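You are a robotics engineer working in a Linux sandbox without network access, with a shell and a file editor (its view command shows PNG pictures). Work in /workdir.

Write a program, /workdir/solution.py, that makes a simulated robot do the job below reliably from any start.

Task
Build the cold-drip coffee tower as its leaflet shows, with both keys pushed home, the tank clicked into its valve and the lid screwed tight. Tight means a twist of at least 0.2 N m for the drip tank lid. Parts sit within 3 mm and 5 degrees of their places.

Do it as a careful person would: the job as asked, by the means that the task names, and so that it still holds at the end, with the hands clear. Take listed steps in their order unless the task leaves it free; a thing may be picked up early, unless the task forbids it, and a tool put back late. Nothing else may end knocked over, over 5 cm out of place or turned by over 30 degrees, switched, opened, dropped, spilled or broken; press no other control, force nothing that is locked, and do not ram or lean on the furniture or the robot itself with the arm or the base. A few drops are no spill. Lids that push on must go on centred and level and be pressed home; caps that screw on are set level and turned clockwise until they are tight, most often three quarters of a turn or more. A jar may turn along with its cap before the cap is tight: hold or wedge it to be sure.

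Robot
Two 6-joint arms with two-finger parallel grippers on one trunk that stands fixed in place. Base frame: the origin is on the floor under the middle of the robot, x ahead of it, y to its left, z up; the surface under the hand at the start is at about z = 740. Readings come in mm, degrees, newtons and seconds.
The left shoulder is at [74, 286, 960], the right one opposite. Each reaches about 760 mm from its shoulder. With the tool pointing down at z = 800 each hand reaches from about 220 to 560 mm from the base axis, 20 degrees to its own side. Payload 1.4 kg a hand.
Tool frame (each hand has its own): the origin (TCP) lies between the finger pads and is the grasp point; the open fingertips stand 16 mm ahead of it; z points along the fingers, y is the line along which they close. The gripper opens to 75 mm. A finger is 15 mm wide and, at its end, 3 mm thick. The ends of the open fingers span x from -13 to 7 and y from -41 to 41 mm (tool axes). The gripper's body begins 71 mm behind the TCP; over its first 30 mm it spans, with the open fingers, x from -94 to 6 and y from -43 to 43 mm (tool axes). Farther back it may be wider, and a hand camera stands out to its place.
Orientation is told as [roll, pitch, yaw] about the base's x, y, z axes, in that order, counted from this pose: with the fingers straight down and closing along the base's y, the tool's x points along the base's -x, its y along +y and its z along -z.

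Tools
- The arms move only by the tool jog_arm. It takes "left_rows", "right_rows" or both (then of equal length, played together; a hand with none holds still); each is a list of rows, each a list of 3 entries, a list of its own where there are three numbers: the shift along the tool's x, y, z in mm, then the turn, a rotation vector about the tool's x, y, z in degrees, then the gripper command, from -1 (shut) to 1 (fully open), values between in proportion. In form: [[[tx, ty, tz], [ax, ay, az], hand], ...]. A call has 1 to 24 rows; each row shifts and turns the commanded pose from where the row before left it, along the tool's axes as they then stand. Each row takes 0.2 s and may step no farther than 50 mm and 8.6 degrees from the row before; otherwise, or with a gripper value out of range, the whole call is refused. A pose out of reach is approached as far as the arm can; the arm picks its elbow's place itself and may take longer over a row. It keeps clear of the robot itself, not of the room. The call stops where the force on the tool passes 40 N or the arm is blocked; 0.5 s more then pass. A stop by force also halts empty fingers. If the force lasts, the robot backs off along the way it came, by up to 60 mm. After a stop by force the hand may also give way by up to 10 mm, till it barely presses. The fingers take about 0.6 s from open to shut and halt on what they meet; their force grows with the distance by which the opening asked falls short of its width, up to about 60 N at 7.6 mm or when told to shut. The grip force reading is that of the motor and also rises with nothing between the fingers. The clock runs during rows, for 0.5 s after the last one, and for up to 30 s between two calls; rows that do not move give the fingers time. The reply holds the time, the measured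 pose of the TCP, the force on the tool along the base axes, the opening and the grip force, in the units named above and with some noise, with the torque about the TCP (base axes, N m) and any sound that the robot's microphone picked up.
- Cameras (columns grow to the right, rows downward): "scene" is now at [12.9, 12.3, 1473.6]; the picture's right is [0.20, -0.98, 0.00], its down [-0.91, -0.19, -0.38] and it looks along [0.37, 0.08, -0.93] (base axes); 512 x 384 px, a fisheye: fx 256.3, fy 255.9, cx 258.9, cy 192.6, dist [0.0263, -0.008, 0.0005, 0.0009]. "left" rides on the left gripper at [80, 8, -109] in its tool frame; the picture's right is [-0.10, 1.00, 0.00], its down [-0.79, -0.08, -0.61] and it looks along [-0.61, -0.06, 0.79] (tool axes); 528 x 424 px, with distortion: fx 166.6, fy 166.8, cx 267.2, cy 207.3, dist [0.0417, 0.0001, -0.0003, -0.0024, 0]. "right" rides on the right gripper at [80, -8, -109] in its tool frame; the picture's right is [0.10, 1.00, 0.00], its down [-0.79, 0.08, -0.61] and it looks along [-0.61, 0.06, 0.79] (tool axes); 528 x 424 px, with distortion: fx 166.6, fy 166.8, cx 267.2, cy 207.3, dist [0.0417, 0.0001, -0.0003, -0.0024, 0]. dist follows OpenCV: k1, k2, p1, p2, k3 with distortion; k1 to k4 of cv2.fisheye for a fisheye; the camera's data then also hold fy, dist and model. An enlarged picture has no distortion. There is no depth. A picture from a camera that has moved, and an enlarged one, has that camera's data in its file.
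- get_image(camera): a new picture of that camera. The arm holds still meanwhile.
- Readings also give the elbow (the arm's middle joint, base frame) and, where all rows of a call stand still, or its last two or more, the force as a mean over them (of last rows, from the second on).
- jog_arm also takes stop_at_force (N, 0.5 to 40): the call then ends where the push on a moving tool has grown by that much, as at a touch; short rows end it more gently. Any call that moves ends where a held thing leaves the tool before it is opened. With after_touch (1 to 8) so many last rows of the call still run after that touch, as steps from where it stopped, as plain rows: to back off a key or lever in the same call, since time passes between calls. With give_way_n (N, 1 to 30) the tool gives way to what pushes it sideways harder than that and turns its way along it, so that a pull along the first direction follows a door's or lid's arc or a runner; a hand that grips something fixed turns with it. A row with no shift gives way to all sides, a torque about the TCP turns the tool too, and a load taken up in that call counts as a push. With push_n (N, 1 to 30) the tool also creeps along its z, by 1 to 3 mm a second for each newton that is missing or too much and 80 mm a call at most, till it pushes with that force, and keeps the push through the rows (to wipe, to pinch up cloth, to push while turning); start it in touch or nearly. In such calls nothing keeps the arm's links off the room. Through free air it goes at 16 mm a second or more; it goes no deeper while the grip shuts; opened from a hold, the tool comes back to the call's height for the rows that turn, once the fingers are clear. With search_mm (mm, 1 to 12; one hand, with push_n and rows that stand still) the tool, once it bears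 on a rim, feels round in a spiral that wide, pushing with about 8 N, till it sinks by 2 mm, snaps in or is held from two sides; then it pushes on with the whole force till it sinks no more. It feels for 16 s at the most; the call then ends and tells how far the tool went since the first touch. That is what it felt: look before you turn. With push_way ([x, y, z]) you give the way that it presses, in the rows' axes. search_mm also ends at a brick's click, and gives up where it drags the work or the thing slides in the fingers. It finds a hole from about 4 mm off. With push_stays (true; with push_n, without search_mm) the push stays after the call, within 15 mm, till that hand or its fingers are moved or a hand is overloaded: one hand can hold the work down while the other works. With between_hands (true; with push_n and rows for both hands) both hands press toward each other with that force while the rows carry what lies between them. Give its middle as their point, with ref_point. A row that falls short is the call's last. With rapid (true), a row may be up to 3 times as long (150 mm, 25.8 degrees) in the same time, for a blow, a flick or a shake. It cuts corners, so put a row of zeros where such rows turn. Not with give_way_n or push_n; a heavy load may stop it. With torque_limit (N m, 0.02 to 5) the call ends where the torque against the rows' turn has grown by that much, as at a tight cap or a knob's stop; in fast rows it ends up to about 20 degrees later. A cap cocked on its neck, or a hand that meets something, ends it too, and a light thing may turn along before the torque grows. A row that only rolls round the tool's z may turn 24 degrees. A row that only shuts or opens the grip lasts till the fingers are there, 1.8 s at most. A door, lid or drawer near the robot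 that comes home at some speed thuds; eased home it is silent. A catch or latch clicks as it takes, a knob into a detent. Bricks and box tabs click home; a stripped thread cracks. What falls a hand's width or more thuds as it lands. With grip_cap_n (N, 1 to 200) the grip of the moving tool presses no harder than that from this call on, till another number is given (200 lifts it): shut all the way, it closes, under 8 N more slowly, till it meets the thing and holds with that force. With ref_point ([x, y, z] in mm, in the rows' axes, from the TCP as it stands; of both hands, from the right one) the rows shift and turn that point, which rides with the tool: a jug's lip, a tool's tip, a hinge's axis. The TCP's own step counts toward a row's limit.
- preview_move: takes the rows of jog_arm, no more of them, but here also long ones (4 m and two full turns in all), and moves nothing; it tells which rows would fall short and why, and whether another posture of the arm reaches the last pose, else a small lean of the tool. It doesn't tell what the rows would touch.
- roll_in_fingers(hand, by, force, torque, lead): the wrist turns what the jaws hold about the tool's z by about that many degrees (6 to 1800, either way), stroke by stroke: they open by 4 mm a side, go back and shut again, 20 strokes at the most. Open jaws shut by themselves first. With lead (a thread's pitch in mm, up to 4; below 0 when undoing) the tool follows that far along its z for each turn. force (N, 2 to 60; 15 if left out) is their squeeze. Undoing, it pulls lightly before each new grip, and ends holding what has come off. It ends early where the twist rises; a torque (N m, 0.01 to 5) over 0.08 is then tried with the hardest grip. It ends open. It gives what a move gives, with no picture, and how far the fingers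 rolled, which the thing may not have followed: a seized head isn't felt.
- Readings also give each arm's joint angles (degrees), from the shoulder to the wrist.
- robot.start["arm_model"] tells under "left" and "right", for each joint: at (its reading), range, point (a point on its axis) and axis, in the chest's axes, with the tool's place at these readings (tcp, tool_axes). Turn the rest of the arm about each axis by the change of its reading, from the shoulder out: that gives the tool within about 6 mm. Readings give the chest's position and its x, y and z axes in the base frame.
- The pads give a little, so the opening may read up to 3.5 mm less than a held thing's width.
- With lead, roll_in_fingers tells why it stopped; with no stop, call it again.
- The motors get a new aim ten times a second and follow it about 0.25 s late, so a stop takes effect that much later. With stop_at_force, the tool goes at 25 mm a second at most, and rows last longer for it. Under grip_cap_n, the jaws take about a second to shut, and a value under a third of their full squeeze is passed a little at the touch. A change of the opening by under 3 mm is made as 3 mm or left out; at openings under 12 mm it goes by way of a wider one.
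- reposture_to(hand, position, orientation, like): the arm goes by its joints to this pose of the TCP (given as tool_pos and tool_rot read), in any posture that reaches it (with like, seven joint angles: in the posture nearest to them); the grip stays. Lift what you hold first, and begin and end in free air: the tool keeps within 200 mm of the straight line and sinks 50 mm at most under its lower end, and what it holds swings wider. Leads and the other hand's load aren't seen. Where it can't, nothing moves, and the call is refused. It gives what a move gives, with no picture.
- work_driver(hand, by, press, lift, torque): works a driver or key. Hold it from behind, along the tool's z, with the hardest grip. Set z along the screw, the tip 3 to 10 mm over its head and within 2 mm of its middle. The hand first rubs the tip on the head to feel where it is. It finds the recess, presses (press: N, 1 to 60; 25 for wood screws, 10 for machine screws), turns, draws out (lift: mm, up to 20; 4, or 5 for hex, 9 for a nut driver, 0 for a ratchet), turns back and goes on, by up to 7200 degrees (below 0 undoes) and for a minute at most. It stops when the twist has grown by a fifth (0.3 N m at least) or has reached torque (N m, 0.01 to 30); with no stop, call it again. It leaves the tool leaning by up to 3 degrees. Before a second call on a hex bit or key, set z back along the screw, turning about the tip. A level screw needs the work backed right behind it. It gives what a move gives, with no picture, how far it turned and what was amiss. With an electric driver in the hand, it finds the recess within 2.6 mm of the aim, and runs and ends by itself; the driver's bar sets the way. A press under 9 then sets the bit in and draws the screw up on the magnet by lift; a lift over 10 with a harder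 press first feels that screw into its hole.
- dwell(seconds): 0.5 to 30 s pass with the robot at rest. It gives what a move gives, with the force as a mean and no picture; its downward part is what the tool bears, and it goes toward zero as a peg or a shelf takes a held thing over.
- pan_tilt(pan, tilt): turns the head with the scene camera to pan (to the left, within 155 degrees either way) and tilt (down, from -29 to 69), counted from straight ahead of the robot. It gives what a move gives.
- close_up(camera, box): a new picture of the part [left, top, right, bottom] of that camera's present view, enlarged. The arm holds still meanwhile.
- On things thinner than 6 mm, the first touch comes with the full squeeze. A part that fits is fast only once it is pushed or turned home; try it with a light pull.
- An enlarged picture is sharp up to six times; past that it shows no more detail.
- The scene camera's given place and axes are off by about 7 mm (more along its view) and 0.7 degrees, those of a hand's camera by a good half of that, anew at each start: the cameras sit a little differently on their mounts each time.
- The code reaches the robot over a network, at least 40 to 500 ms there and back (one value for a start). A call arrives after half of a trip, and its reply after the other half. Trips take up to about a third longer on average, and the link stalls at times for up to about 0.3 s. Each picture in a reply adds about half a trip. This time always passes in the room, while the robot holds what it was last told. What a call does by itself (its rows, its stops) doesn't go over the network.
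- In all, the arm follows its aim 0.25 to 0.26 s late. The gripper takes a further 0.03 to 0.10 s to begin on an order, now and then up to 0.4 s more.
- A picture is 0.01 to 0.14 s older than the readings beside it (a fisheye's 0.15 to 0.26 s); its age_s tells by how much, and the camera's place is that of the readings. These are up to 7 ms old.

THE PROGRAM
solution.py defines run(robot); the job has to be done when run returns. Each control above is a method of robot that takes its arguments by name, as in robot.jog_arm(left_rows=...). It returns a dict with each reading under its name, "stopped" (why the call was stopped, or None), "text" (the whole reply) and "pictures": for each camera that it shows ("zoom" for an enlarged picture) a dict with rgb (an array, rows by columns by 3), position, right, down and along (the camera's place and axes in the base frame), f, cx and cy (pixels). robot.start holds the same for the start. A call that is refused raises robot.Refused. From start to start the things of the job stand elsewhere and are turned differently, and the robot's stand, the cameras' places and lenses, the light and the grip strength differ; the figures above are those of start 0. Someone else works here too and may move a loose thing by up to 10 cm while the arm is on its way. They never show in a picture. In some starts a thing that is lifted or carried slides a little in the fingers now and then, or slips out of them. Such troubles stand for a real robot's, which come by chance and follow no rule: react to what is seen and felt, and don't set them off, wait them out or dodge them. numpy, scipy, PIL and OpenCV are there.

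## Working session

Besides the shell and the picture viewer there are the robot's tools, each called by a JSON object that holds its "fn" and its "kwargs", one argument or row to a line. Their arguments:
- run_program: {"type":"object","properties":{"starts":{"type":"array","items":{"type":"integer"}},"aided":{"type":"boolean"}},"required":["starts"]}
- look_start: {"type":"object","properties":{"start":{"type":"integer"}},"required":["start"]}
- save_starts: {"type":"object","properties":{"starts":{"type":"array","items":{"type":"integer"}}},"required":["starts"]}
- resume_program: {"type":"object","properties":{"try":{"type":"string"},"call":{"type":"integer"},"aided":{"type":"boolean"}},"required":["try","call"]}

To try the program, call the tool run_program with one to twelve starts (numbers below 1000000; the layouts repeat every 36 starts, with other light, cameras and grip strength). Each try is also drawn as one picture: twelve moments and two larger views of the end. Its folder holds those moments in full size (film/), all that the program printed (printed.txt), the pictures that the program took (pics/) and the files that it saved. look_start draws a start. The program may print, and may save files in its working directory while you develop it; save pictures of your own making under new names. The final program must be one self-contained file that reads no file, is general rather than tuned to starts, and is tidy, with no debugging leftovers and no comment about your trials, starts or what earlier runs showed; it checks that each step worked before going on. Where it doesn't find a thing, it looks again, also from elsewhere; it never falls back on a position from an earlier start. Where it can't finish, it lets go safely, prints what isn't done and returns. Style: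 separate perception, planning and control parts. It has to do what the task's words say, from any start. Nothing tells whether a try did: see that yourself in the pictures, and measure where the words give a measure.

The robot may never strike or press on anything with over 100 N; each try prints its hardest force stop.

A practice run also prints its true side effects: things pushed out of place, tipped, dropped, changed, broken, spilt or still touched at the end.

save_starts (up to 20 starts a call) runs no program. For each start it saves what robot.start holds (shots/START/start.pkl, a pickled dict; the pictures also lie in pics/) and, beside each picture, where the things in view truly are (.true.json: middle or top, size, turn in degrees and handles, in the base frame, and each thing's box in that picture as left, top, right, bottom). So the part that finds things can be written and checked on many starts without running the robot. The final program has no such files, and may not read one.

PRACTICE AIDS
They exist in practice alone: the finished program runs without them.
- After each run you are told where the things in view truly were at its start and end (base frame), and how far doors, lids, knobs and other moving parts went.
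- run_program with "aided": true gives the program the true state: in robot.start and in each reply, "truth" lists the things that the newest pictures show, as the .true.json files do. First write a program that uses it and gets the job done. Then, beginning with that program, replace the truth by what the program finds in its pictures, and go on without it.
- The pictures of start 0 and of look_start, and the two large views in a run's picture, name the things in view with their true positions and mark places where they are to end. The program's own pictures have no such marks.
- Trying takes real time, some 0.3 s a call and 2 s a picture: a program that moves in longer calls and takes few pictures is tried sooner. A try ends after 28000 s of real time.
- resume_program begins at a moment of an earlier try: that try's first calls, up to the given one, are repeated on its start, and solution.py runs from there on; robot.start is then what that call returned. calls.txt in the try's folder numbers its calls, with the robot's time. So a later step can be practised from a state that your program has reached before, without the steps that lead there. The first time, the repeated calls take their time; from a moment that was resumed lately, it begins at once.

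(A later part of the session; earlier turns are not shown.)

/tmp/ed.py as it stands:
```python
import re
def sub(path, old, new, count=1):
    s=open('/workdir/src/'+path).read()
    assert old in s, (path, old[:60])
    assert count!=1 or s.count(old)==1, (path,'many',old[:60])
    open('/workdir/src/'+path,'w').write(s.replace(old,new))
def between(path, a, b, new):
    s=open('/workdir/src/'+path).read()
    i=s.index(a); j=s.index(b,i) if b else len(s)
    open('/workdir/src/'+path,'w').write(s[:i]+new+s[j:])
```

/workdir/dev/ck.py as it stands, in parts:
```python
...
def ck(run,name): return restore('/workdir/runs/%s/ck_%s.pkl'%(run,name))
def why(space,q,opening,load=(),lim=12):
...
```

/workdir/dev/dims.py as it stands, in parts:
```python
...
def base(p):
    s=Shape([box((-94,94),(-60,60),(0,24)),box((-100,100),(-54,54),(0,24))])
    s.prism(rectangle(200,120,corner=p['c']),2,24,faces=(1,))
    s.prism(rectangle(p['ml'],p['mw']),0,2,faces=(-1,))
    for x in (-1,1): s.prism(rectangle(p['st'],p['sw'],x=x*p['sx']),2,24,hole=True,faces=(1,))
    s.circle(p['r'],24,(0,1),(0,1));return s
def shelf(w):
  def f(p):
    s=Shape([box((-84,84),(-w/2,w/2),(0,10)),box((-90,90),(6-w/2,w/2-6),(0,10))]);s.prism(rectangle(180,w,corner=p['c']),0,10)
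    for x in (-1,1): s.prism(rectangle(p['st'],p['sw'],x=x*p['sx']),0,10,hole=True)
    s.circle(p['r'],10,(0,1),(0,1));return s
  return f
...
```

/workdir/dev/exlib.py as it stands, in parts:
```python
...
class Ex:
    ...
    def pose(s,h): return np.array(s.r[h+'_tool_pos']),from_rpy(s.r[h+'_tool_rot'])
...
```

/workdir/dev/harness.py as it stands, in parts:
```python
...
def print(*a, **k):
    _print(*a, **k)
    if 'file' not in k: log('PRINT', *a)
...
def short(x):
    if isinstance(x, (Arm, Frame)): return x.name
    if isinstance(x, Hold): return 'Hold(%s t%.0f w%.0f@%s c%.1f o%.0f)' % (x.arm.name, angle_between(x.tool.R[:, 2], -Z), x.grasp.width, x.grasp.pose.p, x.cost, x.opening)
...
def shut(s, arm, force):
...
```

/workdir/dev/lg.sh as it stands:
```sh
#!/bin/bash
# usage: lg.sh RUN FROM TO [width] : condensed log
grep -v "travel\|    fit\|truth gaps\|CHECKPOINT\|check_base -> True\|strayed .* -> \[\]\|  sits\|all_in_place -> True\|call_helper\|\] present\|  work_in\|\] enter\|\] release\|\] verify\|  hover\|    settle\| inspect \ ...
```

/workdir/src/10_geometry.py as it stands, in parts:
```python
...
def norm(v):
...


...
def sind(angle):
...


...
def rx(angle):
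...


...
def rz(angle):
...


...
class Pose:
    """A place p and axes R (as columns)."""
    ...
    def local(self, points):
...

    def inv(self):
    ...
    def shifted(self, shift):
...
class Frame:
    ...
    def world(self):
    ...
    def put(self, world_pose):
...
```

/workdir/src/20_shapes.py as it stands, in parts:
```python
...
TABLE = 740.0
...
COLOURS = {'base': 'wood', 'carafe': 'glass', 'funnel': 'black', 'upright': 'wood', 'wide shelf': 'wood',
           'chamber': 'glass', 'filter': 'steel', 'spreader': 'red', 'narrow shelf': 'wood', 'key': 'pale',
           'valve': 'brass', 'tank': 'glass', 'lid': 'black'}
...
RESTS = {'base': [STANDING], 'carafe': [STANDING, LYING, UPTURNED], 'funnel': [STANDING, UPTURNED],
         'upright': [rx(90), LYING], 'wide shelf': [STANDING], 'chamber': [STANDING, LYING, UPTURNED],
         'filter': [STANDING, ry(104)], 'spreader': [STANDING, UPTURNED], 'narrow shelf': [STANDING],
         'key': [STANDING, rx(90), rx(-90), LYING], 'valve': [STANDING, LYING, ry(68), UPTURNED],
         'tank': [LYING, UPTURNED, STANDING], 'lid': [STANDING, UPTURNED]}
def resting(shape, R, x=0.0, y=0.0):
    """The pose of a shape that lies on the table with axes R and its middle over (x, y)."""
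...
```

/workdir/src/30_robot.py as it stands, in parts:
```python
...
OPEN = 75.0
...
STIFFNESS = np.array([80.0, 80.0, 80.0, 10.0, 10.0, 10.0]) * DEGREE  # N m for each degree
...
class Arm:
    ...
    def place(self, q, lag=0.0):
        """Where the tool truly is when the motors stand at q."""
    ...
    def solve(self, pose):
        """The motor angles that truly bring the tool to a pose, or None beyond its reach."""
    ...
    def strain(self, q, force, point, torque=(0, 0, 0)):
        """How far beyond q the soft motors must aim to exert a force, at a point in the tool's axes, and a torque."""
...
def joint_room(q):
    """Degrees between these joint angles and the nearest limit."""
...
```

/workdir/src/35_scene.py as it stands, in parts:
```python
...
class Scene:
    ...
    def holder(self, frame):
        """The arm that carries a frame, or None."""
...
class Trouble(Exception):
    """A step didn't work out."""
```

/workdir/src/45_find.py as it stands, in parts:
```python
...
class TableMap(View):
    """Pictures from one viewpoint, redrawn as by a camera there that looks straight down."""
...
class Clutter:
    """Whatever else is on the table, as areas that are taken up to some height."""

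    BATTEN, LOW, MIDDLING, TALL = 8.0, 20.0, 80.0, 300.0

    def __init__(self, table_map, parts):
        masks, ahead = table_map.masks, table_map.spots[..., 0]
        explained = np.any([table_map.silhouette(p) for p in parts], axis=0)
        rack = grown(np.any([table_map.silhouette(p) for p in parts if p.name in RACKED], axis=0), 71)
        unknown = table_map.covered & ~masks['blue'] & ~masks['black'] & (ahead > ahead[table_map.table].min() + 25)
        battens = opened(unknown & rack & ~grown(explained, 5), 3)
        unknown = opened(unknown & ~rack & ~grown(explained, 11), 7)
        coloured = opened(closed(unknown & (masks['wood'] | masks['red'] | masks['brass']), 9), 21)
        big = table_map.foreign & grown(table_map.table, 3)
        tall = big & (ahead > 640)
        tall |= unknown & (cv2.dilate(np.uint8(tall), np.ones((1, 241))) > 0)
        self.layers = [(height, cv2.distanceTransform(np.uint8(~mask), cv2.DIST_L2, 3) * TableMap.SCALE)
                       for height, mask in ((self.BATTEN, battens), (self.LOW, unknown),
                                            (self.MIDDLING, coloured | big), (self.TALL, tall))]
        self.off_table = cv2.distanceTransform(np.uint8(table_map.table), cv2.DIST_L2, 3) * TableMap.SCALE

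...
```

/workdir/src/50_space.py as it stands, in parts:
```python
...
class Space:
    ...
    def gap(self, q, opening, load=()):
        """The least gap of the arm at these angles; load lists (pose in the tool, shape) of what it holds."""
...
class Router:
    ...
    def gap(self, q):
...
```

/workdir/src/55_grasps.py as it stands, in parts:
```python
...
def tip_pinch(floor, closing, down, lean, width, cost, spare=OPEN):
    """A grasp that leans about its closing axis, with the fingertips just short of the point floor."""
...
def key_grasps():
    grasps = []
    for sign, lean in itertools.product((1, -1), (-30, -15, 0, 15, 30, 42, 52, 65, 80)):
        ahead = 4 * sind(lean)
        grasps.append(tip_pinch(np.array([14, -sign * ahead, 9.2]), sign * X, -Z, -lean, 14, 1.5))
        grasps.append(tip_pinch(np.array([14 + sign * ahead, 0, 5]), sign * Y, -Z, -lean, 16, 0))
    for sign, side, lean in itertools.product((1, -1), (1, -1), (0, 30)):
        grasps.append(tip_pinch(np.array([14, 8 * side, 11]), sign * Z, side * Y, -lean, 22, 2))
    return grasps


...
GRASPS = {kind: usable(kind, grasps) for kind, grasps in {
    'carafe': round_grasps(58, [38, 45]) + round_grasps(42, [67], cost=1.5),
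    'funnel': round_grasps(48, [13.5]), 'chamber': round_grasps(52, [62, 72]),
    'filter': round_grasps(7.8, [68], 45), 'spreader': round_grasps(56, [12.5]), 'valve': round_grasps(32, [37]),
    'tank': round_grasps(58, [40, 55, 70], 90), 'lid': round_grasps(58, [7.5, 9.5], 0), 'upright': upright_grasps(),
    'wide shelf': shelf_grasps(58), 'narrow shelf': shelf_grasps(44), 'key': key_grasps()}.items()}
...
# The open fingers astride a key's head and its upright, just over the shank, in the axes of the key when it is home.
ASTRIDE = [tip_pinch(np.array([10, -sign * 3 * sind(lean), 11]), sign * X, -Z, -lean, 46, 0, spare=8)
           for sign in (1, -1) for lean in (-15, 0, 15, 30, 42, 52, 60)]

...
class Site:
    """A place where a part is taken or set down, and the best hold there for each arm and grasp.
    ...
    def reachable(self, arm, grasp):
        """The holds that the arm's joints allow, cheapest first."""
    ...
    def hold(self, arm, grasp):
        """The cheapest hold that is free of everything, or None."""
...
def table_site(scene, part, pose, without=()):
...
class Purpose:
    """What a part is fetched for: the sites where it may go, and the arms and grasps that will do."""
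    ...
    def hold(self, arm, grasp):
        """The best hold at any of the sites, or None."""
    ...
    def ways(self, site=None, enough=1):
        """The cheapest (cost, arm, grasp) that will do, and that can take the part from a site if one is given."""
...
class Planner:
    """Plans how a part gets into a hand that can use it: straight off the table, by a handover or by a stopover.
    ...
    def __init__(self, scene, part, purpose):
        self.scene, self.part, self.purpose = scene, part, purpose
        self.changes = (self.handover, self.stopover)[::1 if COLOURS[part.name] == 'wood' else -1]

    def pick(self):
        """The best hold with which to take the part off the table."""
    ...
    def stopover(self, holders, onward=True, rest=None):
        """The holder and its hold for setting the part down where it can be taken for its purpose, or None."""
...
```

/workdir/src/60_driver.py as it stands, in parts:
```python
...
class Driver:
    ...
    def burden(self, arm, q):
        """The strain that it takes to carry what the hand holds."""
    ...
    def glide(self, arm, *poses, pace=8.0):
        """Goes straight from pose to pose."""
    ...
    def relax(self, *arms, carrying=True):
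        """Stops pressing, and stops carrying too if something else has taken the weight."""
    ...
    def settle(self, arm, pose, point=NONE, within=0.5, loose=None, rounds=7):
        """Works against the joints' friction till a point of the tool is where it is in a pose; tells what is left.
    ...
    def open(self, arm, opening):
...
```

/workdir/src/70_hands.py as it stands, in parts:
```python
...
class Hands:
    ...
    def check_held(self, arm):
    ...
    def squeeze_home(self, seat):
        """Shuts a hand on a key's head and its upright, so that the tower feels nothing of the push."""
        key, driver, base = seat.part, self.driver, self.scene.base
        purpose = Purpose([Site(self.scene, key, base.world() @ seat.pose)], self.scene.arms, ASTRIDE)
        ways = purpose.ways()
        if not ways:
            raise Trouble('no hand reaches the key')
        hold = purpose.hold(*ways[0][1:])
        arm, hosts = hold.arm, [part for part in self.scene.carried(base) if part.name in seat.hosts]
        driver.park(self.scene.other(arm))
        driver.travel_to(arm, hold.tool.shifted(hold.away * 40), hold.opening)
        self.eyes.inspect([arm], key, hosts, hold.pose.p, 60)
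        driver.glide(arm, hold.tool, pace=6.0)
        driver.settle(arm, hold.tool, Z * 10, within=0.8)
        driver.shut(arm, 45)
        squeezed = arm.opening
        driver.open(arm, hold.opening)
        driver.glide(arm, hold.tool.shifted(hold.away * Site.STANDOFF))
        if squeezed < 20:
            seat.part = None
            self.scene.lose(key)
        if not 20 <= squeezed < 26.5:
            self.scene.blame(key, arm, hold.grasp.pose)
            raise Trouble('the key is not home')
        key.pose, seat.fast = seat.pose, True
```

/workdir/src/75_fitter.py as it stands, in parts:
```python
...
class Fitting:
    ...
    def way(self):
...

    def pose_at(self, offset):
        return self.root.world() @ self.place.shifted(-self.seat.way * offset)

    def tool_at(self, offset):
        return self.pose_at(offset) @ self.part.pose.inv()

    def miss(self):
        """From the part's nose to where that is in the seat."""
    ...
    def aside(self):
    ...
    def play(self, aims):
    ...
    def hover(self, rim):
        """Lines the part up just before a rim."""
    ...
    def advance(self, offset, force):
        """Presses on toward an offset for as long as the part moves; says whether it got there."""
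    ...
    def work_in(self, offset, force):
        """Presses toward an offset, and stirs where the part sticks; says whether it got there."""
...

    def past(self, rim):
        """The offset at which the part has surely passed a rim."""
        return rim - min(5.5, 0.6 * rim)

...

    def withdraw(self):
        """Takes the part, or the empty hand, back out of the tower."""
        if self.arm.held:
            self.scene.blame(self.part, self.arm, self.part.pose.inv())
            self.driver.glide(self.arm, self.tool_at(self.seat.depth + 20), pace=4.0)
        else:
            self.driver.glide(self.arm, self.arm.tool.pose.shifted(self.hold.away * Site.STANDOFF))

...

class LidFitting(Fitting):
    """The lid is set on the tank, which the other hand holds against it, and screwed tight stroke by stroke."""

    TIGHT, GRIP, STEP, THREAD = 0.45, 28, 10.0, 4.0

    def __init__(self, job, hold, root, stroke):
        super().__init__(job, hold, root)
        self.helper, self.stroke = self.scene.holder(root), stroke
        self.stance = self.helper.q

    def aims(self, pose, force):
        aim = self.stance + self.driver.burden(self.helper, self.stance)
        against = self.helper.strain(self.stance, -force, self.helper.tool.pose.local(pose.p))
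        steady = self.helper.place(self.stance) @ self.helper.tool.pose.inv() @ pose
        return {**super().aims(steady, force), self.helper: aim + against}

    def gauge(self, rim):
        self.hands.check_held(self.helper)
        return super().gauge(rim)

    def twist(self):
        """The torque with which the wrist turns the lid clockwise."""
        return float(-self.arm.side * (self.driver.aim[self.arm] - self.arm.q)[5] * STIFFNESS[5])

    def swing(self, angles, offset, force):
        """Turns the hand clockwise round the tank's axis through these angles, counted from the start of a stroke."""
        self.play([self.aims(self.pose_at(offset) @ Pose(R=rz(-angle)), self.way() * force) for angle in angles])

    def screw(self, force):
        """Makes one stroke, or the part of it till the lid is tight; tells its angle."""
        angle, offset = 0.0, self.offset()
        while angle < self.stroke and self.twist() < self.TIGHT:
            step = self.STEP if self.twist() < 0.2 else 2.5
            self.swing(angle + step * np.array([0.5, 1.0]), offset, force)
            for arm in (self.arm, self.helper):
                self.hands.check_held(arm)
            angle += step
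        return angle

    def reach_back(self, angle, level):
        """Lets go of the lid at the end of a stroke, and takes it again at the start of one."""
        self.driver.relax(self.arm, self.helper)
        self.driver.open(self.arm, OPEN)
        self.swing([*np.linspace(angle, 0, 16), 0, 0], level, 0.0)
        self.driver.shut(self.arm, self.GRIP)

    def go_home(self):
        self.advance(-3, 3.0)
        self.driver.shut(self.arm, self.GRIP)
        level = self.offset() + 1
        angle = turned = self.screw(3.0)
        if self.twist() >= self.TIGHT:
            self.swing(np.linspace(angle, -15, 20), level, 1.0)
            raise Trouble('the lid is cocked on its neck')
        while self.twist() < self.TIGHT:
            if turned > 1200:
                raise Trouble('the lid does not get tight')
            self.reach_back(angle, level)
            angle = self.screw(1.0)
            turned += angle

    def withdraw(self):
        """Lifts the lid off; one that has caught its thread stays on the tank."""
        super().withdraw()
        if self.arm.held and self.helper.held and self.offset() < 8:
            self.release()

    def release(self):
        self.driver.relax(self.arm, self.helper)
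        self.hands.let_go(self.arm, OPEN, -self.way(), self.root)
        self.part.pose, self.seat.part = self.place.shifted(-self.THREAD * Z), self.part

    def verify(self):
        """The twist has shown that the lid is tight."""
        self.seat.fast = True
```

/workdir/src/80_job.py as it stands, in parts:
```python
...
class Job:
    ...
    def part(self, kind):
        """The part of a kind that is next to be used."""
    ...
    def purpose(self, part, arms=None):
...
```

```bash
cd /workdir; sed -n '/^\[1272\]/,/slipped out/p' runs/026_start1/log.txt | grep -v "    fit" | sed -E 's/ \([0-9.]+s\)//; s/ lead \[[^]]*\]//; s/ +/ /g' | awk '!/angle/ || NR%7==0 {print} {l=$0}' | cut -c1-130 | tail -22;  sed -n '/    def stopover/,/^def shut_in/p' src/55_grasps.py | grep -v '^\s*$' | head -50; cat > /tmp/t2.py <<'E'
exec(open('/workdir/dev/ck.py').read())
job=ck('026_start5','13')['job']; sc=job.scene
key=job.part('key'); pu=job.purpose(key)
for c,a,g in pu.ways(enough=14):
    h=pu.hold(a,g); print('%.1f'%c,a.name,g.width,g.pose.p,g.pose.R[:,2].round(2),g.pose.R[:,1].round(),a.solve(h.tool))
E
timeout 200 python3 /tmp/t2.py; dev/lg.sh 026_start5 13 15 130 | grep "stopover" | head -3 | cut -c1-130
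```

```text
[1278] angle 65 twist 0.23 off -3.3 [ 1. -0.8 -0. ] 57.7 55.7
[1285] angle 90 twist 0.22 off -3.3 [ 0.2 -0.9 -0. ] 57.7 55.7
[1289] screw 3.00 -> 100.00 off -3.3 aside [ 0.1 -0.6 -0. ] turn [ -0.3 -0.3 -98.5] F [1. 1.8 2.2]
[1293] shut right 28 -> 57.7 26.9
[1293] reach_back 100.00 -1.78 -> None off 5.8 aside [-0.7 -4.8 0. ] turn [ 0.2 -0.9 0.5] F [0.3 0.8 0.1]
[1299] angle 22 twist 0.23 off 5.3 [-1.7 -4.9 0. ] 57.4 55.7
[1306] angle 40 twist 0.22 off 5.0 [-2.4 -4.9 0. ] 57.4 55.7
[1313] angle 58 twist 0.21 off 4.7 [-2.9 -4.5 0. ] 57.4 55.7
[1320] angle 75 twist 0.27 off 4.6 [-3.9 -3.5 0. ] 57.4 55.7
[1327] angle 108 twist 0.31 off 4.8 [-4.2 -1.4 0. ] 57.4 55.7
[1327] screw 1.00 -> 107.50 off 4.8 aside [-4.2 -1.4 0. ] turn [ -0.7 -0.8 -106.2] F [0.9 0.8 0.7]
[1331] shut right 28 -> 0.0 30.3
[1331] reach_back 107.50 -1.78 -> None off 9.8 aside [-3.3 -8. 0. ] turn [ 0.2 -1.4 0.6] F [-1. -0.4 -0.5]
[1332] screw 1.00 TROUBLE the lid slipped out
    def stopover(self, holders, onward=True, rest=None):
        """The holder and its hold for setting the part down where it can be taken for its purpose, or None."""
        ways = self.purpose.ways(enough=16) if onward else []
        best, tried = None, 0
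        for cost, pose in self.bare_places(RESTS[self.part.name][0] if rest is None else rest)[:150]:
            if tried > (6 if best else 25):
                break
            site = table_site(self.scene, self.part, pose)
            hopes = [[h for h in group if site.reachable(*h[1:])] for group in (ways, holders)]
            if hopes[1] and (hopes[0] or not onward):
                tried += 1
                take = next((h for h in hopes[0] if site.hold(*h[1:])), None)
                put = next((h for h in hopes[1] if site.hold(*h[1:])), None) if take or not onward else None
                if put:
                    cost += sum(h[0] + site.hold(*h[1:]).cost for h in (take, put) if h)
                    if best is None or cost < best[0]:
                        best = (cost, put, site.hold(*put[1:]))
        return best and best[1:]
    def anywhere(self, holders):
        """Like a stopover, but if need be with no thought of what comes next, and with the part any way up."""
        found = self.stopover(holders)
        for rest in RESTS[self.part.name]:
            found = found or self.stopover(holders, False, rest)
        return found
    def bare_places(self, rest):
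        """(cost, pose) for the part on bare table before the robot, the roomier first."""
        part, places = self.part, []
        others = [(p.world(), p.shape) for p in self.scene.parts if p not in self.scene.carried(part)]
        turns = range(0, 180, 15) if 'shelf' in part.name else range(0, 360, 45)
        turns = [0] if part.shape.round and abs(rest[2, 2]) > 0.99 else turns
        for x, y, yaw in itertools.product(range(230, 620, 30), range(-330, 331, 30), turns):
            pose = resting(part.shape, rz(yaw) @ rest, x, y)
            points = pose(part.shape.cloud[::4])
            room = self.scene.clutter.free_table(points)
            for at, shape in others:
                if room > 9 and norm(at(shape.middle) - points.mean(0)) < shape.radius + part.shape.radius + 60:
                    room = min(room, shape.distance(at.local(points)).min())
            if room > 9:
                places.append((max(0.0, 60 - room) / 15 + 15 / room + math.hypot(x - 330, y) / 150, pose))
        return sorted(places, key=lambda p: p[0])
def in_the_way(scene, part):
    """The loose parts that have to be moved before a free hand can take this one."""
    any_use = Purpose([], [arm for arm in scene.arms if arm.held is None], GRASPS[part.name])
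    nearest = sorted((p for p in scene.loose() if p is not part), key=lambda p: norm(p.pose.p - part.pose.p))[:4]
    for others in itertools.chain(*[itertools.combinations(nearest, count) for count in range(3)]):
        if any_use.ways(table_site(scene, part, part.pose, others)):
            return others
    return ()
def shut_in(scene, steps):
6.6 left 14 [14.   7.6 19.2] [ 0.  -1.  -0.2] [1. 0. 0.] [ 19.2  30.5  89.1  -6.5  25.9 -20.9]
7.0 left 14 [14.   5.2 22.6] [ 0.  -0.9 -0.4] [1. 0. 0.] [ 22.1  35.3  66.6  34.1  36.1 -39.9]
7.9 right 14 [14.  -7.6 19.2] [ 0.   1.  -0.2] [-1. -0. -0.] [ 15.5  36.1  75.3  19.6  14.9 -43. ]
[533] stopover [[1.69,right,Grasp],[1.77,left,Grasp],[1.86,left,Grasp],[1.97,right,Grasp]] 
[545] stopover [[0.00,right,Grasp]] 
[545] stopover [[0.00,right,Grasp]] 
```

```bash
cd /workdir; cp -r src /tmp/src_bak2; cat > /tmp/e.py <<'E'
exec(open('/workdir/dev/ed.py').read())
import os; os.chdir('/workdir')
def S(f,a,b):
    p='/workdir/src/'+f; t=open(p).read(); assert t.count(a)==1,(f,a,t.count(a)); open(p,'w').write(t.replace(a,b))
# clutter
S('45_find.py',"BATTEN, LOW, MIDDLING, TALL = 8.0, 20.0, 80.0, 300.0","BATTEN, LOW, MIDDLING, HIGH, TALL = 8.0, 20.0, 80.0, 185.0, 300.0")
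S('45_find.py',"        tall = big & (ahead > 640)\n","        high = big & np.roll(big, -round(140 / TableMap.SCALE), axis=0) & (ahead > 380)\n        tall = big & (ahead > 640)\n")
S('45_find.py',"""                       for height, mask in ((self.BATTEN, battens), (self.LOW, unknown),
                                            (self.MIDDLING, coloured | big), (self.TALL, tall))]""",
"""                       for height, mask in ((self.BATTEN, battens), (self.LOW, unknown), (self.MIDDLING, coloured | big),
                                            (self.HIGH, high), (self.TALL, tall))]""")
S('45_find.py','''    """Whatever else is on the table, as areas that are taken up to some height."""''','''    """Whatever else is on the table, as areas that are taken up to some height.

    A big patch may be the picture of something that stands up, so the farther into it, the higher it counts.
    """''')
# key grasps
S('55_grasps.py',"""    for sign, side, lean in itertools.product((1, -1), (1, -1), (0, 30)):
        grasps.append(tip_pinch(np.array([14, 8 * side, 11]), sign * Z, side * Y, -lean, 22, 2))
""","""    for sign, lean in itertools.product((1, -1), (-42, -52)):
        grasps.append(tip_pinch(np.array([16, 0, 10]), sign * Y, -Z, -sign * lean, 16, 1.5))
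    for sign, side, lean in itertools.product((1, -1), (1, -1), (0, 30)):
        grasps.append(tip_pinch(np.array([14, 5 * side, 11]), sign * Z, side * Y, -lean, 22, 2))
""")
S('55_grasps.py',"""ASTRIDE = [tip_pinch(np.array([10, -sign * 3 * sind(lean), 11]), sign * X, -Z, -lean, 46, 0, spare=8)
           for sign in (1, -1) for lean in (-15, 0, 15, 30, 42, 52, 60)]""",
"""ASTRIDE = [tip_pinch(np.array([12, -sign * 3 * sind(lean), 11]), sign * X, -Z, -lean, 68, 0, spare=6)
           for sign in (1, -1) for lean in (-15, 0, 15, 30, 42, 52, 60, 70, 80)]""")
S('55_grasps.py',"""if COLOURS[part.name] == 'wood' else -1]
""","""if COLOURS[part.name] == 'wood' else -1]
        self.changes += (self.turnover,) * (part.name == 'key')
""")
S('55_grasps.py',"""    def anywhere(self, holders):""","""    def turnover(self, holders):
        \"\"\"Like a stopover, with the part laid on one of its sides.\"\"\"
        return next(filter(None, (self.stopover(holders, True, rest) for rest in RESTS[self.part.name][1:3])), None)

    def anywhere(self, holders):""")
# squeeze
S('70_hands.py',"""        driver.settle(arm, hold.tool, Z * 10, within=0.8)
        driver.shut(arm, 45)
""","""        driver.settle(arm, hold.tool, Z * 10, within=0.8, rounds=5)
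        if (arm.tool.pose(Z * 10) - hold.tool(Z * 10)) @ hold.away < 4:
            driver.shut(arm, 45)
""")
# key ramp
S('75_fitter.py','''    def past(self, rim):
        return self.seat.short + 2
''','''    def pose_at(self, offset):
        """Before its mortise the key comes down a slope, so that its nose clears the end of the shelf."""
        return super().pose_at(offset).shifted(Z * np.clip(offset - self.seat.depth - 2, 0, 14))

    def past(self, rim):
        return self.seat.short + 2
''')
# lid
t=open('src/75_fitter.py').read()
t=t[:t.index('class LidFitting')]+'''class LidFitting(Fitting):
    """The lid is set on the tank, which the other hand holds against it, and screwed tight stroke by stroke."""

    TIGHT, GRIP, STEP, THREAD = 0.38, 30, 10.0, 4.0

    def __init__(self, job, hold, root, stroke):
        super().__init__(job, hold, root)
        self.helper, self.stroke = self.scene.holder(root), stroke
        self.stance, self.idle_twists = self.helper.q, []

    def aims(self, pose, force):
        aim = self.stance + self.driver.burden(self.helper, self.stance)
        against = self.helper.strain(self.stance, -force, self.helper.tool.pose.local(pose.p))
        steady = self.helper.place(self.stance) @ self.helper.tool.pose.inv() @ pose
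        return {**super().aims(steady, force), self.helper: aim + against}

    def gauge(self, rim):
        self.hands.check_held(self.helper)
        return super().gauge(rim)

    def enter(self, rim):
        """The cameras look along the tank, and so they tell the lid's height only roughly: it goes by touch."""
        for _ in range(3):
            self.hover(rim)
            self.stance = self.helper.q
            self.work_in(-2, self.FORCE)
            if self.offset() < rim + 2 and norm(self.aside()) < 3:
                return
            self.driver.glide(self.arm, self.tool_at(rim + 12), pace=4.0)
            self.gauge(rim)
        raise Trouble('the lid does not go on')

    def twist(self):
        """The torque with which the wrist turns the lid clockwise."""
        return float(-self.arm.side * (self.driver.aim[self.arm] - self.arm.q)[5] * STIFFNESS[5])

    def tightness(self):
        """The twist beyond what the wrist's own friction takes."""
        return self.twist() - float(np.clip(np.median(self.idle_twists or [0.2]), 0.07, 0.3))

    def swing(self, angles, offset, force):
        """Turns the hand clockwise round the tank's axis through these angles, counted from the start of a stroke."""
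        self.play([self.aims(self.pose_at(offset) @ Pose(R=rz(-angle)), self.way() * force) for angle in angles])

    def screw(self, force):
        """Makes one stroke, or the part of it till the lid is tight; tells its angle."""
        angle, offset = 0.0, self.offset()
        while angle < self.stroke and self.tightness() < self.TIGHT:
            step = self.STEP if self.tightness() < 0.12 else 2.5
            self.swing(angle + step * np.array([0.5, 1.0]), offset, force)
            for arm in (self.arm, self.helper):
                self.hands.check_held(arm)
            self.idle_twists += [self.twist()] * (len(self.idle_twists) < 10)
            angle += step
        return angle

    def reach_back(self, angle, level):
        """Lets go of the lid at the end of a stroke, and takes it again at the start of one."""
        self.driver.relax(self.arm, self.helper)
        self.driver.open(self.arm, OPEN)
        self.stance = self.helper.q
        self.swing([*np.linspace(angle, 0, 16), 0, 0], level, 0.0)
        for deeper in (0, 4, 8):
            self.driver.settle(self.arm, self.tool_at(level - deeper), Z * 10, within=1.5, rounds=4)
            self.driver.shut(self.arm, self.GRIP)
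            if self.arm.opening > 54:
                break
            self.driver.open(self.arm, OPEN)
        self.stance = self.helper.q

    def go_home(self):
        self.advance(-8, 3.0)
        self.driver.shut(self.arm, self.GRIP)
        level, self.stance = self.offset() - 2, self.helper.q
        angle = turned = self.screw(3.0)
        if self.tightness() >= self.TIGHT:
            self.swing(np.linspace(angle, -15, 20), level + 3, 1.0)
            raise Trouble('the lid is cocked on its neck')
        while self.tightness() < self.TIGHT:
            if turned > 1200:
                raise Trouble('the lid does not get tight')
            self.reach_back(angle, level)
            angle = self.screw(1.5)
            turned += angle

'''+t[t.index('    def withdraw(self):\n        """Lifts the lid off'):]
open('src/75_fitter.py','w').write(t)
E
python3 /tmp/e.py; sed -n '/^def key_grasps/,/return grasps/p' src/55_grasps.py | tail -9 | head -4
cat > /tmp/t2.py <<'E'
exec(open('/workdir/dev/ck.py').read())
import time
job=ck('026_start5','13')['job']; sc=job.scene
key=job.part('key'); pu=job.purpose(key)
for c,a,g in pu.ways(enough=7):
    h=pu.hold(a,g); print('%.1f'%c,a.name,g.width,g.pose.p,g.pose.R[:,2].round(2),a.solve(h.tool))
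t=time.time(); pl=Planner(sc,key,pu); h=pl.pick(); print(short(h),time.time()-t)
for ch in pl.changes:
    f=ch([(0,h.arm,h.grasp)]); print(ch.__name__,short(f),time.time()-t)
seat=[s for ss in job.seats for s in ss if s.kind=='key' and s.part is None][0]
p2=Purpose([Site(sc,key,sc.base.world()@seat.pose)],sc.arms,ASTRIDE); print([(round(c,1),a.name,g.pose.R[:,2].round(1)) for c,a,g in p2.ways(enough=3)])
job=ck('026_start0','13')['job']; sc=job.scene
key=job.part('key'); pu=job.purpose(key)
for (x,y) in ((241,308),(300,-100)):
  for rest in RESTS['key'][1:]:
    key.put(resting(key.shape,rz(-19)@rest,x,y)); pl=Planner(sc,key,pu); t=time.time()
    try:
        h=pl.pick(); print(x,y,short(h),bool(pu.hold(h.arm,h.grasp)),[bool(ch([(0,h.arm,h.grasp)])) for ch in pl.changes],round(time.time()-t))
    except Trouble as e: print(x,y,e)
E
OMP_NUM_THREADS=1 timeout 250 python3 /tmp/t2.py
```

```text
    for sign, lean in itertools.product((1, -1), (-30, -15, 0, 15, 30, 42, 52, 65, 80)):
        ahead = 4 * sind(lean)
        grasps.append(tip_pinch(np.array([14, -sign * ahead, 9.2]), sign * X, -Z, -lean, 14, 1.5))
        grasps.append(tip_pinch(np.array([14 + sign * ahead, 0, 5]), sign * Y, -Z, -lean, 16, 0))
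6.6 left 14 [14.   7.6 19.2] [ 0.  -1.  -0.2] [ 19.2  30.5  89.1  -6.5  25.9 -20.9]
7.0 left 14 [14.   5.2 22.6] [ 0.  -0.9 -0.4] [ 22.1  35.3  66.6  34.1  36.1 -39.9]
7.9 right 14 [14.  -7.6 19.2] [ 0.   1.  -0.2] [ 15.5  36.1  75.3  19.6  14.9 -43. ]
Hold(right t0 w14@[14.  -0.5 25.5] c0.2 o34) 1.0350978374481201
stopover None 1.2865781784057617
handover None 1.3800079822540283
turnover None 1.8616523742675781
[(np.float64(1.4), 'left', array([ 0. , -1. , -0.2])), (np.float64(1.5), 'left', array([ 0. , -0.9, -0.3])), (np.float64(1.7), 'left', array([ 0. , -0.9, -0.5]))]
241 308 the key is out of reach
241 308 the key is out of reach
241 308 the key is out of reach
300 -100 the key is out of reach
300 -100 the key is out of reach
300 -100 the key is out of reach
```

```bash
cd /workdir; sed -n '/^def usable/,/^GRASPS/p' src/55_grasps.py | head -14; sed -n '/^def finger_shape/,/^FINGERS/p' src/30_robot.py | head -12; cat > /tmp/t3.py <<'E'
exec(open('/workdir/dev/ck.py').read())
job=ck('026_start5','13')['job']; sc=job.scene
key=job.part('key'); pu=job.purpose(key)
print(len(GRASPS['key']),len(key_grasps()))
key.put(resting(key.shape,rx(90),300,-100)); site=table_site(sc,key,key.pose)
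for g in GRASPS['key']:
    tool=key.pose@g.pose
    if tool.R[2,2]<-0.6: print(g.width,g.pose.p,g.pose.R[:,2].round(1),'low %.1f'%(tool.p[2]+(g.hand@tool.R[2]).min()-TABLE),bool(site.reachable(sc.right,g)),bool(site.hold(sc.right,g)), 'gap %.1f'%site.spaces[sc.right].gap(sc.right.solve(tool),g.width))
s=pu.sites[0]
for g in GRASPS['key']:
    if g.width==16 and g.pose.R[0,2]>0.4:
        for a in sc.arms:
            tool=s.poses[0]@g.pose; q=a.solve(tool); print(a.name,g.pose.R[:,2].round(1),g.pose.R[:,1].round(),q,round(joint_room(q)),why(s.spaces[a],q,16,lim=2) if joint_room(q)>0 else '')
E
OMP_NUM_THREADS=1 timeout 250 python3 /tmp/t3.py
```

```text
def usable(kind, grasps):
    """Those grasps in which only the pads meet the part."""
    def clear(grasp):
        pieces = hand_pieces(1, grasp.pose, grasp.width + 6)
        return all(gap_between(*piece, Pose(), SHAPES[kind], 7) > needed for piece, needed in zip(pieces, (6, 0.4, 0.4)))

    return [grasp for grasp in grasps if clear(grasp)] + (slot_grasps() if kind == 'narrow shelf' else [])


GRASPS = {kind: usable(kind, grasps) for kind, grasps in {
def finger_shape(side):
    """A finger in tool axes, with its gripping face at y = 0."""
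    def slab(*levels):
        return Solid([(x, side * y, z) for z, back, inner, outer in levels for x in (back, 7) for y in (inner, outer)], 6.0)

    return Shape([slab((16, -6, 0, 2.5), (10, -12, 0, 3.5), (-12, -28, 0, 7.5)),
                  slab((-12, -28, 0, 7.5), (-42, -53, 1, 19)),
                  slab((-42, -53, 1, 19), (-56, -94, 1, 24), (-72, -94, 1, 24))])


def palm_shape(side):
    motor = [(-HAND_OFFSET + 32 * cosd(a), 32 * sind(a), z) for a in range(0, 360, 45) for z in (-88, -195)]
48 48
14 [14.   0.8 26.1] [ 0.  -0.7 -0.7] low -23.6 False False gap -20.6
14 [14.   2.8 24.9] [ 0.  -0.8 -0.6] low -5.5 False False gap -2.5
14 [14.   5.2 22.6] [ 0.  -0.9 -0.4] low -3.8 False False gap -0.9
14 [14.   7.6 19.2] [ 0.  -1.  -0.2] low -1.2 False False gap 1.8
22 [13.5 11.3 11. ] [ 0. -1.  0.] low 3.3 False False gap -99.0
22 [14.4 12.7 11. ] [-0.5 -0.9  0. ] low 3.3 False False gap -99.0
22 [14.5 11.3 11. ] [ 0. -1.  0.] low 3.3 True False gap -11.6
22 [13.6 12.7 11. ] [ 0.5 -0.9  0. ] low 3.3 True False gap -12.5
left [ 0.5  0.  -0.9] [0. 1. 0.] None -99 
right [ 0.5  0.  -0.9] [0. 1. 0.] None -99 
left [ 0.7  0.  -0.7] [0. 1. 0.] [ 40.8  49.3  30.2  67.3 119.   37.3] 8 []
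right [ 0.7  0.  -0.7] [0. 1. 0.] [ 37.4  37.7  50.7  54.6 111.4  23.2] 29 []
left [ 0.8  0.  -0.6] [0. 1. 0.] [ 43.2  35.4  59.9  43.  126.2  34.5] 38 ['palm-upright -2.9', 'palm-key -4.2', 'f1-upright 0.1', 'f2-upright 0.1']
right [ 0.8  0.  -0.6] [0. 1. 0.] [ 39.3  27.5  72.5  33.7 116.9  20.8] 51 ['palm-upright -2.9', 'palm-key -4.2', 'f1-upright 0.1', 'f2-upright 0.1']
left [ 0.9  0.  -0.4] [0. 1. 0.] [ 46.1  27.   82.2  16.1 134.9  27.9] 43 ['palm-upright -4.5', 'palm-narrow shelf -5.0', 'palm-key -5.1', 'f1-upright -2.8', 'f2-upright -2.8']
right [ 0.9  0.  -0.4] [0. 1. 0.] [ 41.7  20.   92.9   7.7 123.6  15.6] 54 ['palm-upright -4.5', 'palm-narrow shelf -5.0', 'palm-key -5.1', 'f1-upright -2.8', 'f2-upright -2.8']
left [ 1.   0.  -0.2] [0. 1. 0.] [ 48.8  24.4 101.  -19.6 142.6  14.3] 35 ['palm-upright -5.9', 'palm-narrow shelf -3.8', 'palm-key -4.6', 'f1-upright -3.0', 'f2-upright -3.0']
right [ 1.   0.  -0.2] [0. 1. 0.] [ 44.1  17.9 110.5 -25.2 129.4   6.1] 49 ['palm-upright -5.9', 'palm-narrow shelf -3.7', 'palm-key -4.6', 'f1-upright -3.0', 'f2-upright -3.0']
left [ 0.5  0.  -0.9] [-0. -1. -0.] [  44.2   39.9   52.6   65.8  112.7 -135.2] -17 
right [ 0.5  0.  -0.9] [-0. -1. -0.] [  40.2   30.9   66.9   57.2  106.9 -150.7] -33 
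```

```bash
cd /workdir; cat > /tmp/S.py <<'E'
def S(f,a,b,n=1):
    p='/workdir/src/'+f; t=open(p).read(); assert t.count(a)==n,(f,a,t.count(a)); open(p,'w').write(t.replace(a,b))
E
cat > /tmp/e.py <<'E'
exec(open('/tmp/S.py').read())
S('55_grasps.py',"""    for sign, lean in itertools.product((1, -1), (-42, -52)):
        grasps.append(tip_pinch(np.array([16, 0, 10]), sign * Y, -Z, -sign * lean, 16, 1.5))
    for sign, side, lean in itertools.product((1, -1), (1, -1), (0, 30)):
        grasps.append(tip_pinch(np.array([14, 5 * side, 11]), sign * Z, side * Y, -lean, 22, 2))
""","""    for sign, lean in itertools.product((1, -1), (-45, -30, -15, 0, 15, 30, 45)):
        grasps.append(tip_pinch(np.array([18, 0, 12]), sign * Y, X, lean, 16, 2))
        for side in (1, -1):
            grasps.append(tip_pinch(np.array([14, 5 * side, 17]), sign * X, side * Y, lean, 14, 2))
            if lean in (0, 30):
                grasps.append(tip_pinch(np.array([14, 5 * side, 11]), sign * Z, side * Y, -lean, 22, 3))
""")
S('55_grasps.py',"""def key_grasps():
""","""def key_grasps():
    \"\"\"Grasps of the head: of a key that stands as it does in its seat, and of one that has fallen over.\"\"\"
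""")
S('55_grasps.py',"""    place, back = scene.base.world() @ seat.pose, -scene.base.world().R @ seat.way
    carry = np.linspace(seat.depth + 20 - seat.short, 0, 2 + int(seat.depth / 40), endpoint=False)
    return Site(scene, part, place.shifted(back * seat.short), [back * d for d in carry], (12, 7, 4), seat)
""","""    base, release = scene.base.world(), seat.back(seat.short)
    offsets = np.linspace(seat.start, seat.short, 2 + int(seat.depth / 40), endpoint=False)
    carry = [base.R @ (seat.back(offset) - release) for offset in offsets]
    return Site(scene, part, base @ seat.pose.shifted(release), carry, (12, 7, 4), seat)
""")
S('35_scene.py',"""        self.part, self.fast = None, False
""","""        self.sideways = abs(way[2]) < 0.5
        self.start = self.depth + (8 if self.sideways else 20)
        self.part, self.fast = None, False

    def back(self, offset):
        \"\"\"The shift out of the seat by an offset. What goes in sideways is first lowered onto the shelf.\"\"\"
        return -self.way * offset + Z * self.sideways * np.clip(2 * (offset - self.depth - 3), 0, 10)
""")
S('75_fitter.py','''    def pose_at(self, offset):
        """Before its mortise the key comes down a slope, so that its nose clears the end of the shelf."""
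        return super().pose_at(offset).shifted(Z * np.clip(offset - self.seat.depth - 2, 0, 14))

''','')
S('75_fitter.py',"self.place.shifted(-self.seat.way * offset)","self.place.shifted(self.seat.back(offset))")
S('75_fitter.py',"self.offset() < self.seat.depth + 20:","self.offset() < self.seat.start:")
S('75_fitter.py',"self.tool_at(self.seat.depth + 20)","self.tool_at(self.seat.start)",3)
S('80_job.py',"""            except (Trouble, self.refusal) as trouble:
                print('%s: %s' % (name, trouble))
""","""            except self.mishaps as trouble:
                print('%s: %s' % (name, trouble))
""")
S('80_job.py',"""            except (Trouble, self.refusal) as trouble:
                print('clearing""","""            except self.mishaps as trouble:
                print('clearing""")
S('80_job.py',"        self.refusal = robot.Refused\n","        self.mishaps = (Trouble, robot.Refused, np.linalg.LinAlgError)\n")
E
python3 /tmp/e.py; sed -i "s/def __init__(s, robot):\n        s.robot/&/" dev/harness.py; export OMP_NUM_THREADS=1; (timeout 250 python3 /tmp/t2.py 2>&1 | cut -c1-200) ; cat dev/mock.py | tail -22 | cut -c1-160
```

```text
Traceback (most recent call last):
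  File "/tmp/t2.py", line 4, in <module>
    key=job.part('key'); pu=job.purpose(key)
                            ~~~~~~~~~~~^^^^^
  File "<string>", line 2832, in purpose
  File "<string>", line 1830, in seat_site
  File "<string>", line 634, in back
AttributeError: 'Seat' object has no attribute 'sideways'
wrap_(Hands,'hand_over',lambda s,*a:NOTES.append('handover'))
wrap_(Fitting,'run',lambda s:NOTES.append('fit '+tilt(s.hold)))
wrap_(Fitting,'release',lambda s:NOTES.append('' if s.helper else 'NOHELPER'))
wrap_(TankFitting,'go_home',lambda s:setattr(M,'click',True))
Arm.strain=lambda s,*a,**k:np.zeros(6)
for n,v in dict(all_in_place=True,review=None,sight=True,check_grip=1.0,gauge=(1.0,1.0),inspect=1.0,check_base=True,lay_down=None).items(): setattr(Eyes,n,lambd
Eyes.lay_down=lambda s,part,rest,h:part.put(resting(part.shape,rz(azimuth((part.world().R@rest.T)[:,0]))@rest,*part.world()(part.shape.middle)[:2]))
Driver.FRICTION=0
if os.path.exists('/workdir/dev/mockx.py'): exec(open('/workdir/dev/mockx.py').read())
if __name__=='__main__':
  for st in ([int(a) for a in sys.argv[1:]] or D):
    M=Mock();job=Job(M);s=job.scene
    parts,layers,off=D[st];s.parts=[Frame(Pose(p,R),shape=SHAPES[k],name=k) for k,p,R in parts];s.base=s.parts[0]
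    c=Clutter.__new__(Clutter);c.layers=[(h,d.astype(np.float32)) for h,d in layers];c.off_table=off.astype(np.float32);s.clutter=c
    print('== start',st,s.base.pose.p,round(azimuth(s.base.pose.R[:,0])));t0=time.time()
    try:
        for name,step,args in job.steps()[2:]:
            t=time.time();NOTES.clear();ok=job.attempt(name,step,args)
            if NOTES or not ok: print('  %-24s %4.1fs'%(name[:24],time.time()-t),' | '.join(n for n in NOTES if n),'' if ok else 'FAIL',flush=True)
            if not ok: break
        else: print('  OK rows',M.rows,'calls',M.calls,'cpu %.0f'%(time.time()-t0))
    except Exception: traceback.print_exc(file=sys.stdout)
```

```bash
cd /workdir; cat > /tmp/e.py <<'E'
exec(open('/tmp/S.py').read())
S('35_scene.py',"""        self.sideways = abs(way[2]) < 0.5
        self.start = self.depth + (8 if self.sideways else 20)
        self.part, self.fast = None, False
""","""        self.part, self.fast = None, False

    @property
    def start(self):
        \"\"\"The offset from which a part begins its way in.\"\"\"
        return self.depth + (8 if self.kind == 'key' else 20)
""")
S('35_scene.py',"""What goes in sideways is first lowered onto the shelf.""","""A key is first lowered onto the shelf, clear of its end.""")
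S('35_scene.py',"Z * self.sideways * np.clip","Z * (self.kind == 'key') * np.clip")
t=open('/workdir/dev/mock.py').read()
t=t.replace("c.off_table=off.astype(np.float32);s.clutter=c","""c.off_table=off.astype(np.float32);s.clutter=c
    big=c.layers[2][1]<0.5; ahead=TableMap.FAR-np.arange(big.shape[0])[:,None]*TableMap.SCALE
    high=big&np.roll(big,-round(140/TableMap.SCALE),axis=0)&(ahead>380); c.layers.append((185.0,cv2.distanceTransform(np.uint8(~high),cv2.DIST_L2,3)*TableMap.SCALE))""")
open('/workdir/dev/mock.py','w').write(t)
E
python3 /tmp/e.py; export OMP_NUM_THREADS=1; (timeout 280 python3 dev/mock.py 0 5 8 2>&1 | grep "==\|FAIL\|OK\|key\|rror\|: " | cut -c1-150 > /tmp/o1) & (timeout 250 python3 /tmp/t2.py 2>&1 | cut -c1-200; timeout 200 python3 dev/mock.py 1 2 2>&1 | grep "==\|FAIL\|OK\|key\|rror\|: " | cut -c1-150) ; wait; cat /tmp/o1
```

```text
3.3 right 16 [13.2  0.  21.9] [ 0.7  0.  -0.7] [ 37.4  37.7  50.7  54.6 111.4  23.2]
6.0 left 14 [14.  12.3 21.6] [ 0.  -1.  -0.3] [ 19.4  30.7  82.4   9.9  28.3 -29.8]
6.0 left 14 [14.  11.3 17.5] [ 0. -1.  0.] [ 17.6  33.3  99.6 -44.2  22.6   1.4]
6.6 left 14 [14.   7.6 19.2] [ 0.  -1.  -0.2] [ 19.2  30.5  89.1  -6.5  25.9 -20.9]
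7.0 right 14 [ 14.  -12.3  21.6] [ 0.   1.  -0.3] [ 15.8  38.5  65.4  38.8  18.6 -54.1]
7.0 left 14 [14.   5.2 22.6] [ 0.  -0.9 -0.4] [ 22.1  35.3  66.6  34.1  36.1 -39.9]
7.8 right 14 [ 14.  -11.3  17.5] [0. 1. 0.] [ 13.9  37.1  93.1 -42.2  10.1  -1.1]
Hold(right t0 w14@[14.  -0.5 25.5] c0.2 o34) 0.3609178066253662
stopover [[0,right,Grasp],Hold(right t0 w14@[14.  -0.5 25.5] c0.1 o34)] 0.6727044582366943
handover None 0.7746760845184326
turnover None 1.3522214889526367
[(np.float64(1.4), 'left', array([ 0. , -1. , -0.2])), (np.float64(1.5), 'left', array([ 0. , -0.9, -0.3])), (np.float64(1.7), 'left', array([ 0. , -0.9, -0.5]))]
241 308 Hold(left t0 w14@[14.  11.3 17.5] c2.5 o34) False [False, False, False] 2
241 308 Hold(left t0 w14@[ 14.  -11.3  17.5] c1.1 o34) False [False, False, False] 2
241 308 Hold(left t15 w16@[ 0.7  0.  16.6] c1.0 o36) False [False, False, False] 2
300 -100 the key is out of reach
300 -100 Hold(right t15 w14@[ 14.  -12.6  13.3] c3.1 o26) False [False, False, False] 2
300 -100 the key is out of reach
== start 1 [381. 157. 740.] 83
  seating the key           1.6s pick key r t52 w16 c1.5 | fit r t52 w16 c2.0 
  seating the key           5.2s pick key l t15 w16 c0.4 | put [320. -30.] | pick key l t15 w14 c0.0 | fit l t15 w14 c3.9 
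  OK rows 4345 calls 460 cpu 44
== start 2 [380. -26. 740.] 90
  seating the key           7.8s pick key l t15 w14 c1.9 | put [260. 150.] | pick key l t42 w16 c0.7 | fit l t42 w16 c2.5 
  seating the key           3.9s pick key r t15 w16 c3.8 | put [260.  -0.] | pick key r t42 w16 c0.5 | fit r t42 w16 c2.5 
  OK rows 4457 calls 468 cpu 53
== start 0 [405.  48. 740.] 78
  seating the key           2.9s pick key r t15 w16 c1.0 | put [290. 180.] | pick key r t52 w16 c0.4 | fit r t52 w16 c2.2 
  seating the key           2.3s pick key l t15 w16 c3.1 | put [290. 180.] | pick key l t30 w14 c0.9 | fit l t30 w14 c3.5 
  OK rows 4434 calls 471 cpu 49
== start 5 [427. -20. 740.] -176
  seating the key           1.2s pick key r t42 w16 c1.5 | fit r t42 w16 c2.6 
  seating the key           3.0s pick key r t0 w14 c0.2 | put [ 290. -180.] | pick key r t42 w16 c0.8 | fit r t42 w16 c2.2 
  OK rows 3871 calls 436 cpu 40
== start 8 [466. 141. 740.] 94
  seating the key           1.7s pick key l t42 w16 c1.8 | fit l t42 w16 c3.1 
  seating the key           2.1s pick key l t0 w16 c0.4 | put [350. -30.] | pick key l t30 w14 c0.3 | fit l t30 w14 c3.5 
  OK rows 4590 calls 498 cpu 44
```

```bash
cd /workdir; cat > /tmp/e.py <<'E'
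exec(open('/tmp/S.py').read())
S('55_grasps.py',"""            if lean in (0, 30):
                grasps.append(tip_pinch(np.array([14, 5 * side, 11]), sign * Z, side * Y, -lean, 22, 3))
""","""            grasps.append(tip_pinch(np.array([-14, 4 * side, 4.2]), sign * Z, side * Y, lean, 8.4, 2))
""")
S('55_grasps.py',"""Grasps of the head: of a key that stands as it does in its seat, and of one that has fallen over.""","""Grasps of a key that stands as it does in its seat, and of one that has fallen over.""")
E
python3 /tmp/e.py; cat > /tmp/t2.py <<'E'
exec(open('/workdir/dev/ck.py').read())
import time
for run,k in (('026_start0','13'),('026_start2','12'),('026_start5','13')):
  job=ck(run,k)['job']; sc=job.scene
  key=job.part('key'); pu=job.purpose(key)
  for (x,y,yaw) in ((260,208,-19),(290,-20,100)):
    for rest in RESTS['key'][1:]:
      key.put(resting(key.shape,rz(yaw)@rest,x,y)); pl=Planner(sc,key,pu); t=time.time()
      try:
        h=pl.pick(); print(x,y,short(h),bool(pu.hold(h.arm,h.grasp)),[int(bool(ch([(0,h.arm,h.grasp)]))) for ch in pl.changes],round(time.time()-t))
      except Trouble as e: print(x,y,e)
E
OMP_NUM_THREADS=1 timeout 280 python3 /tmp/t2.py | cut -c1-100; sed -n '/^        best, tried = None, 0/,/^    def stopover/p' src/55_grasps.py | head -18
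```

```text
260 208 Hold(left t15 w14@[14.  12.3 21.6] c1.3 o34) False [0, 0, 1] 1
260 208 Hold(left t0 w14@[ 14.  -11.3  17.5] c1.3 o34) False [0, 0, 0] 2
260 208 Hold(right t45 w8@[-16.8 -11.9   4.2] c1.9 o28) False [0, 0, 0] 2
290 -20 Hold(left t15 w8@[-10.3  13.6   4.2] c0.7 o28) False [0, 0, 1] 1
290 -20 Hold(left t0 w8@[-14.5 -12.3   4.2] c0.8 o28) False [0, 0, 0] 2
290 -20 Hold(left t0 w16@[ 1.7  0.  11.5] c1.1 o36) False [0, 0, 0] 2
260 208 Hold(left t0 w14@[14.  11.3 17.5] c1.2 o34) True [0, 0, 1] 1
260 208 Hold(left t0 w14@[ 14.  -11.3  17.5] c1.3 o34) True [0, 0, 1] 1
260 208 Hold(left t45 w8@[-18.2  12.6   4.2] c0.6 o28) False [0, 1, 0] 2
290 -20 Hold(left t45 w8@[-9.8 12.6  4.2] c1.1 o28) False [0, 0, 1] 1
290 -20 the key is out of reach
290 -20 Hold(right t15 w16@[ 0.7  0.  16.6] c3.2 o23) False [0, 0, 0] 2
260 208 Hold(left t0 w14@[14.  11.3 17.5] c1.2 o34) True [0, 0, 1] 1
260 208 Hold(right t30 w14@[ 14.  -12.7  16.6] c1.0 o34) False [0, 0, 1] 2
260 208 Hold(left t45 w8@[-18.2  12.6   4.2] c0.6 o28) False [0, 0, 1] 2
290 -20 Hold(left t0 w8@[-14.5  12.3   4.2] c0.8 o28) False [0, 1, 0] 2
290 -20 Hold(right t30 w8@[-12.7 -13.2   4.2] c5.1 o28) False [0, 0, 1] 2
290 -20 Hold(right t0 w16@[ 1.7  0.  12.5] c1.2 o36) False [0, 0, 0] 2
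        best, tried = None, 0
        for cost, meeting, giver, take in sorted(options, key=lambda o: o[0])[:1500]:
            if tried > 40 or best and (tried > 12 or cost + 3 > best[0]):
                break
            grasp, opening = giver[2], take.opening(20)
            poses = [backed(take.pose, distance) for distance in (0, Site.STANDOFF, 25)]
            leaving = [grasp.pose @ backed(grasp.pose, d).inv() @ take.pose for d in (25, Site.STANDOFF)]
            gap = meeting.hands_gap(grasp, 12, poses + leaving, opening)
            if gap > 5:
                tried += 1
                found = meeting.arrange(grasp, poses[:2], opening)
                if found and (best is None or cost + tight_cost(gap) + found[0] < best[0]):
                    best = (cost + tight_cost(gap) + found[0], giver, found[1], take)
        return best and best[1:]

    def stopover(self, holders, onward=True, rest=None):
        best, tried = None, 0
        for cost, pose in self.bare_places(RESTS[self.part.name][0] if rest is None else rest)[:150]:
```

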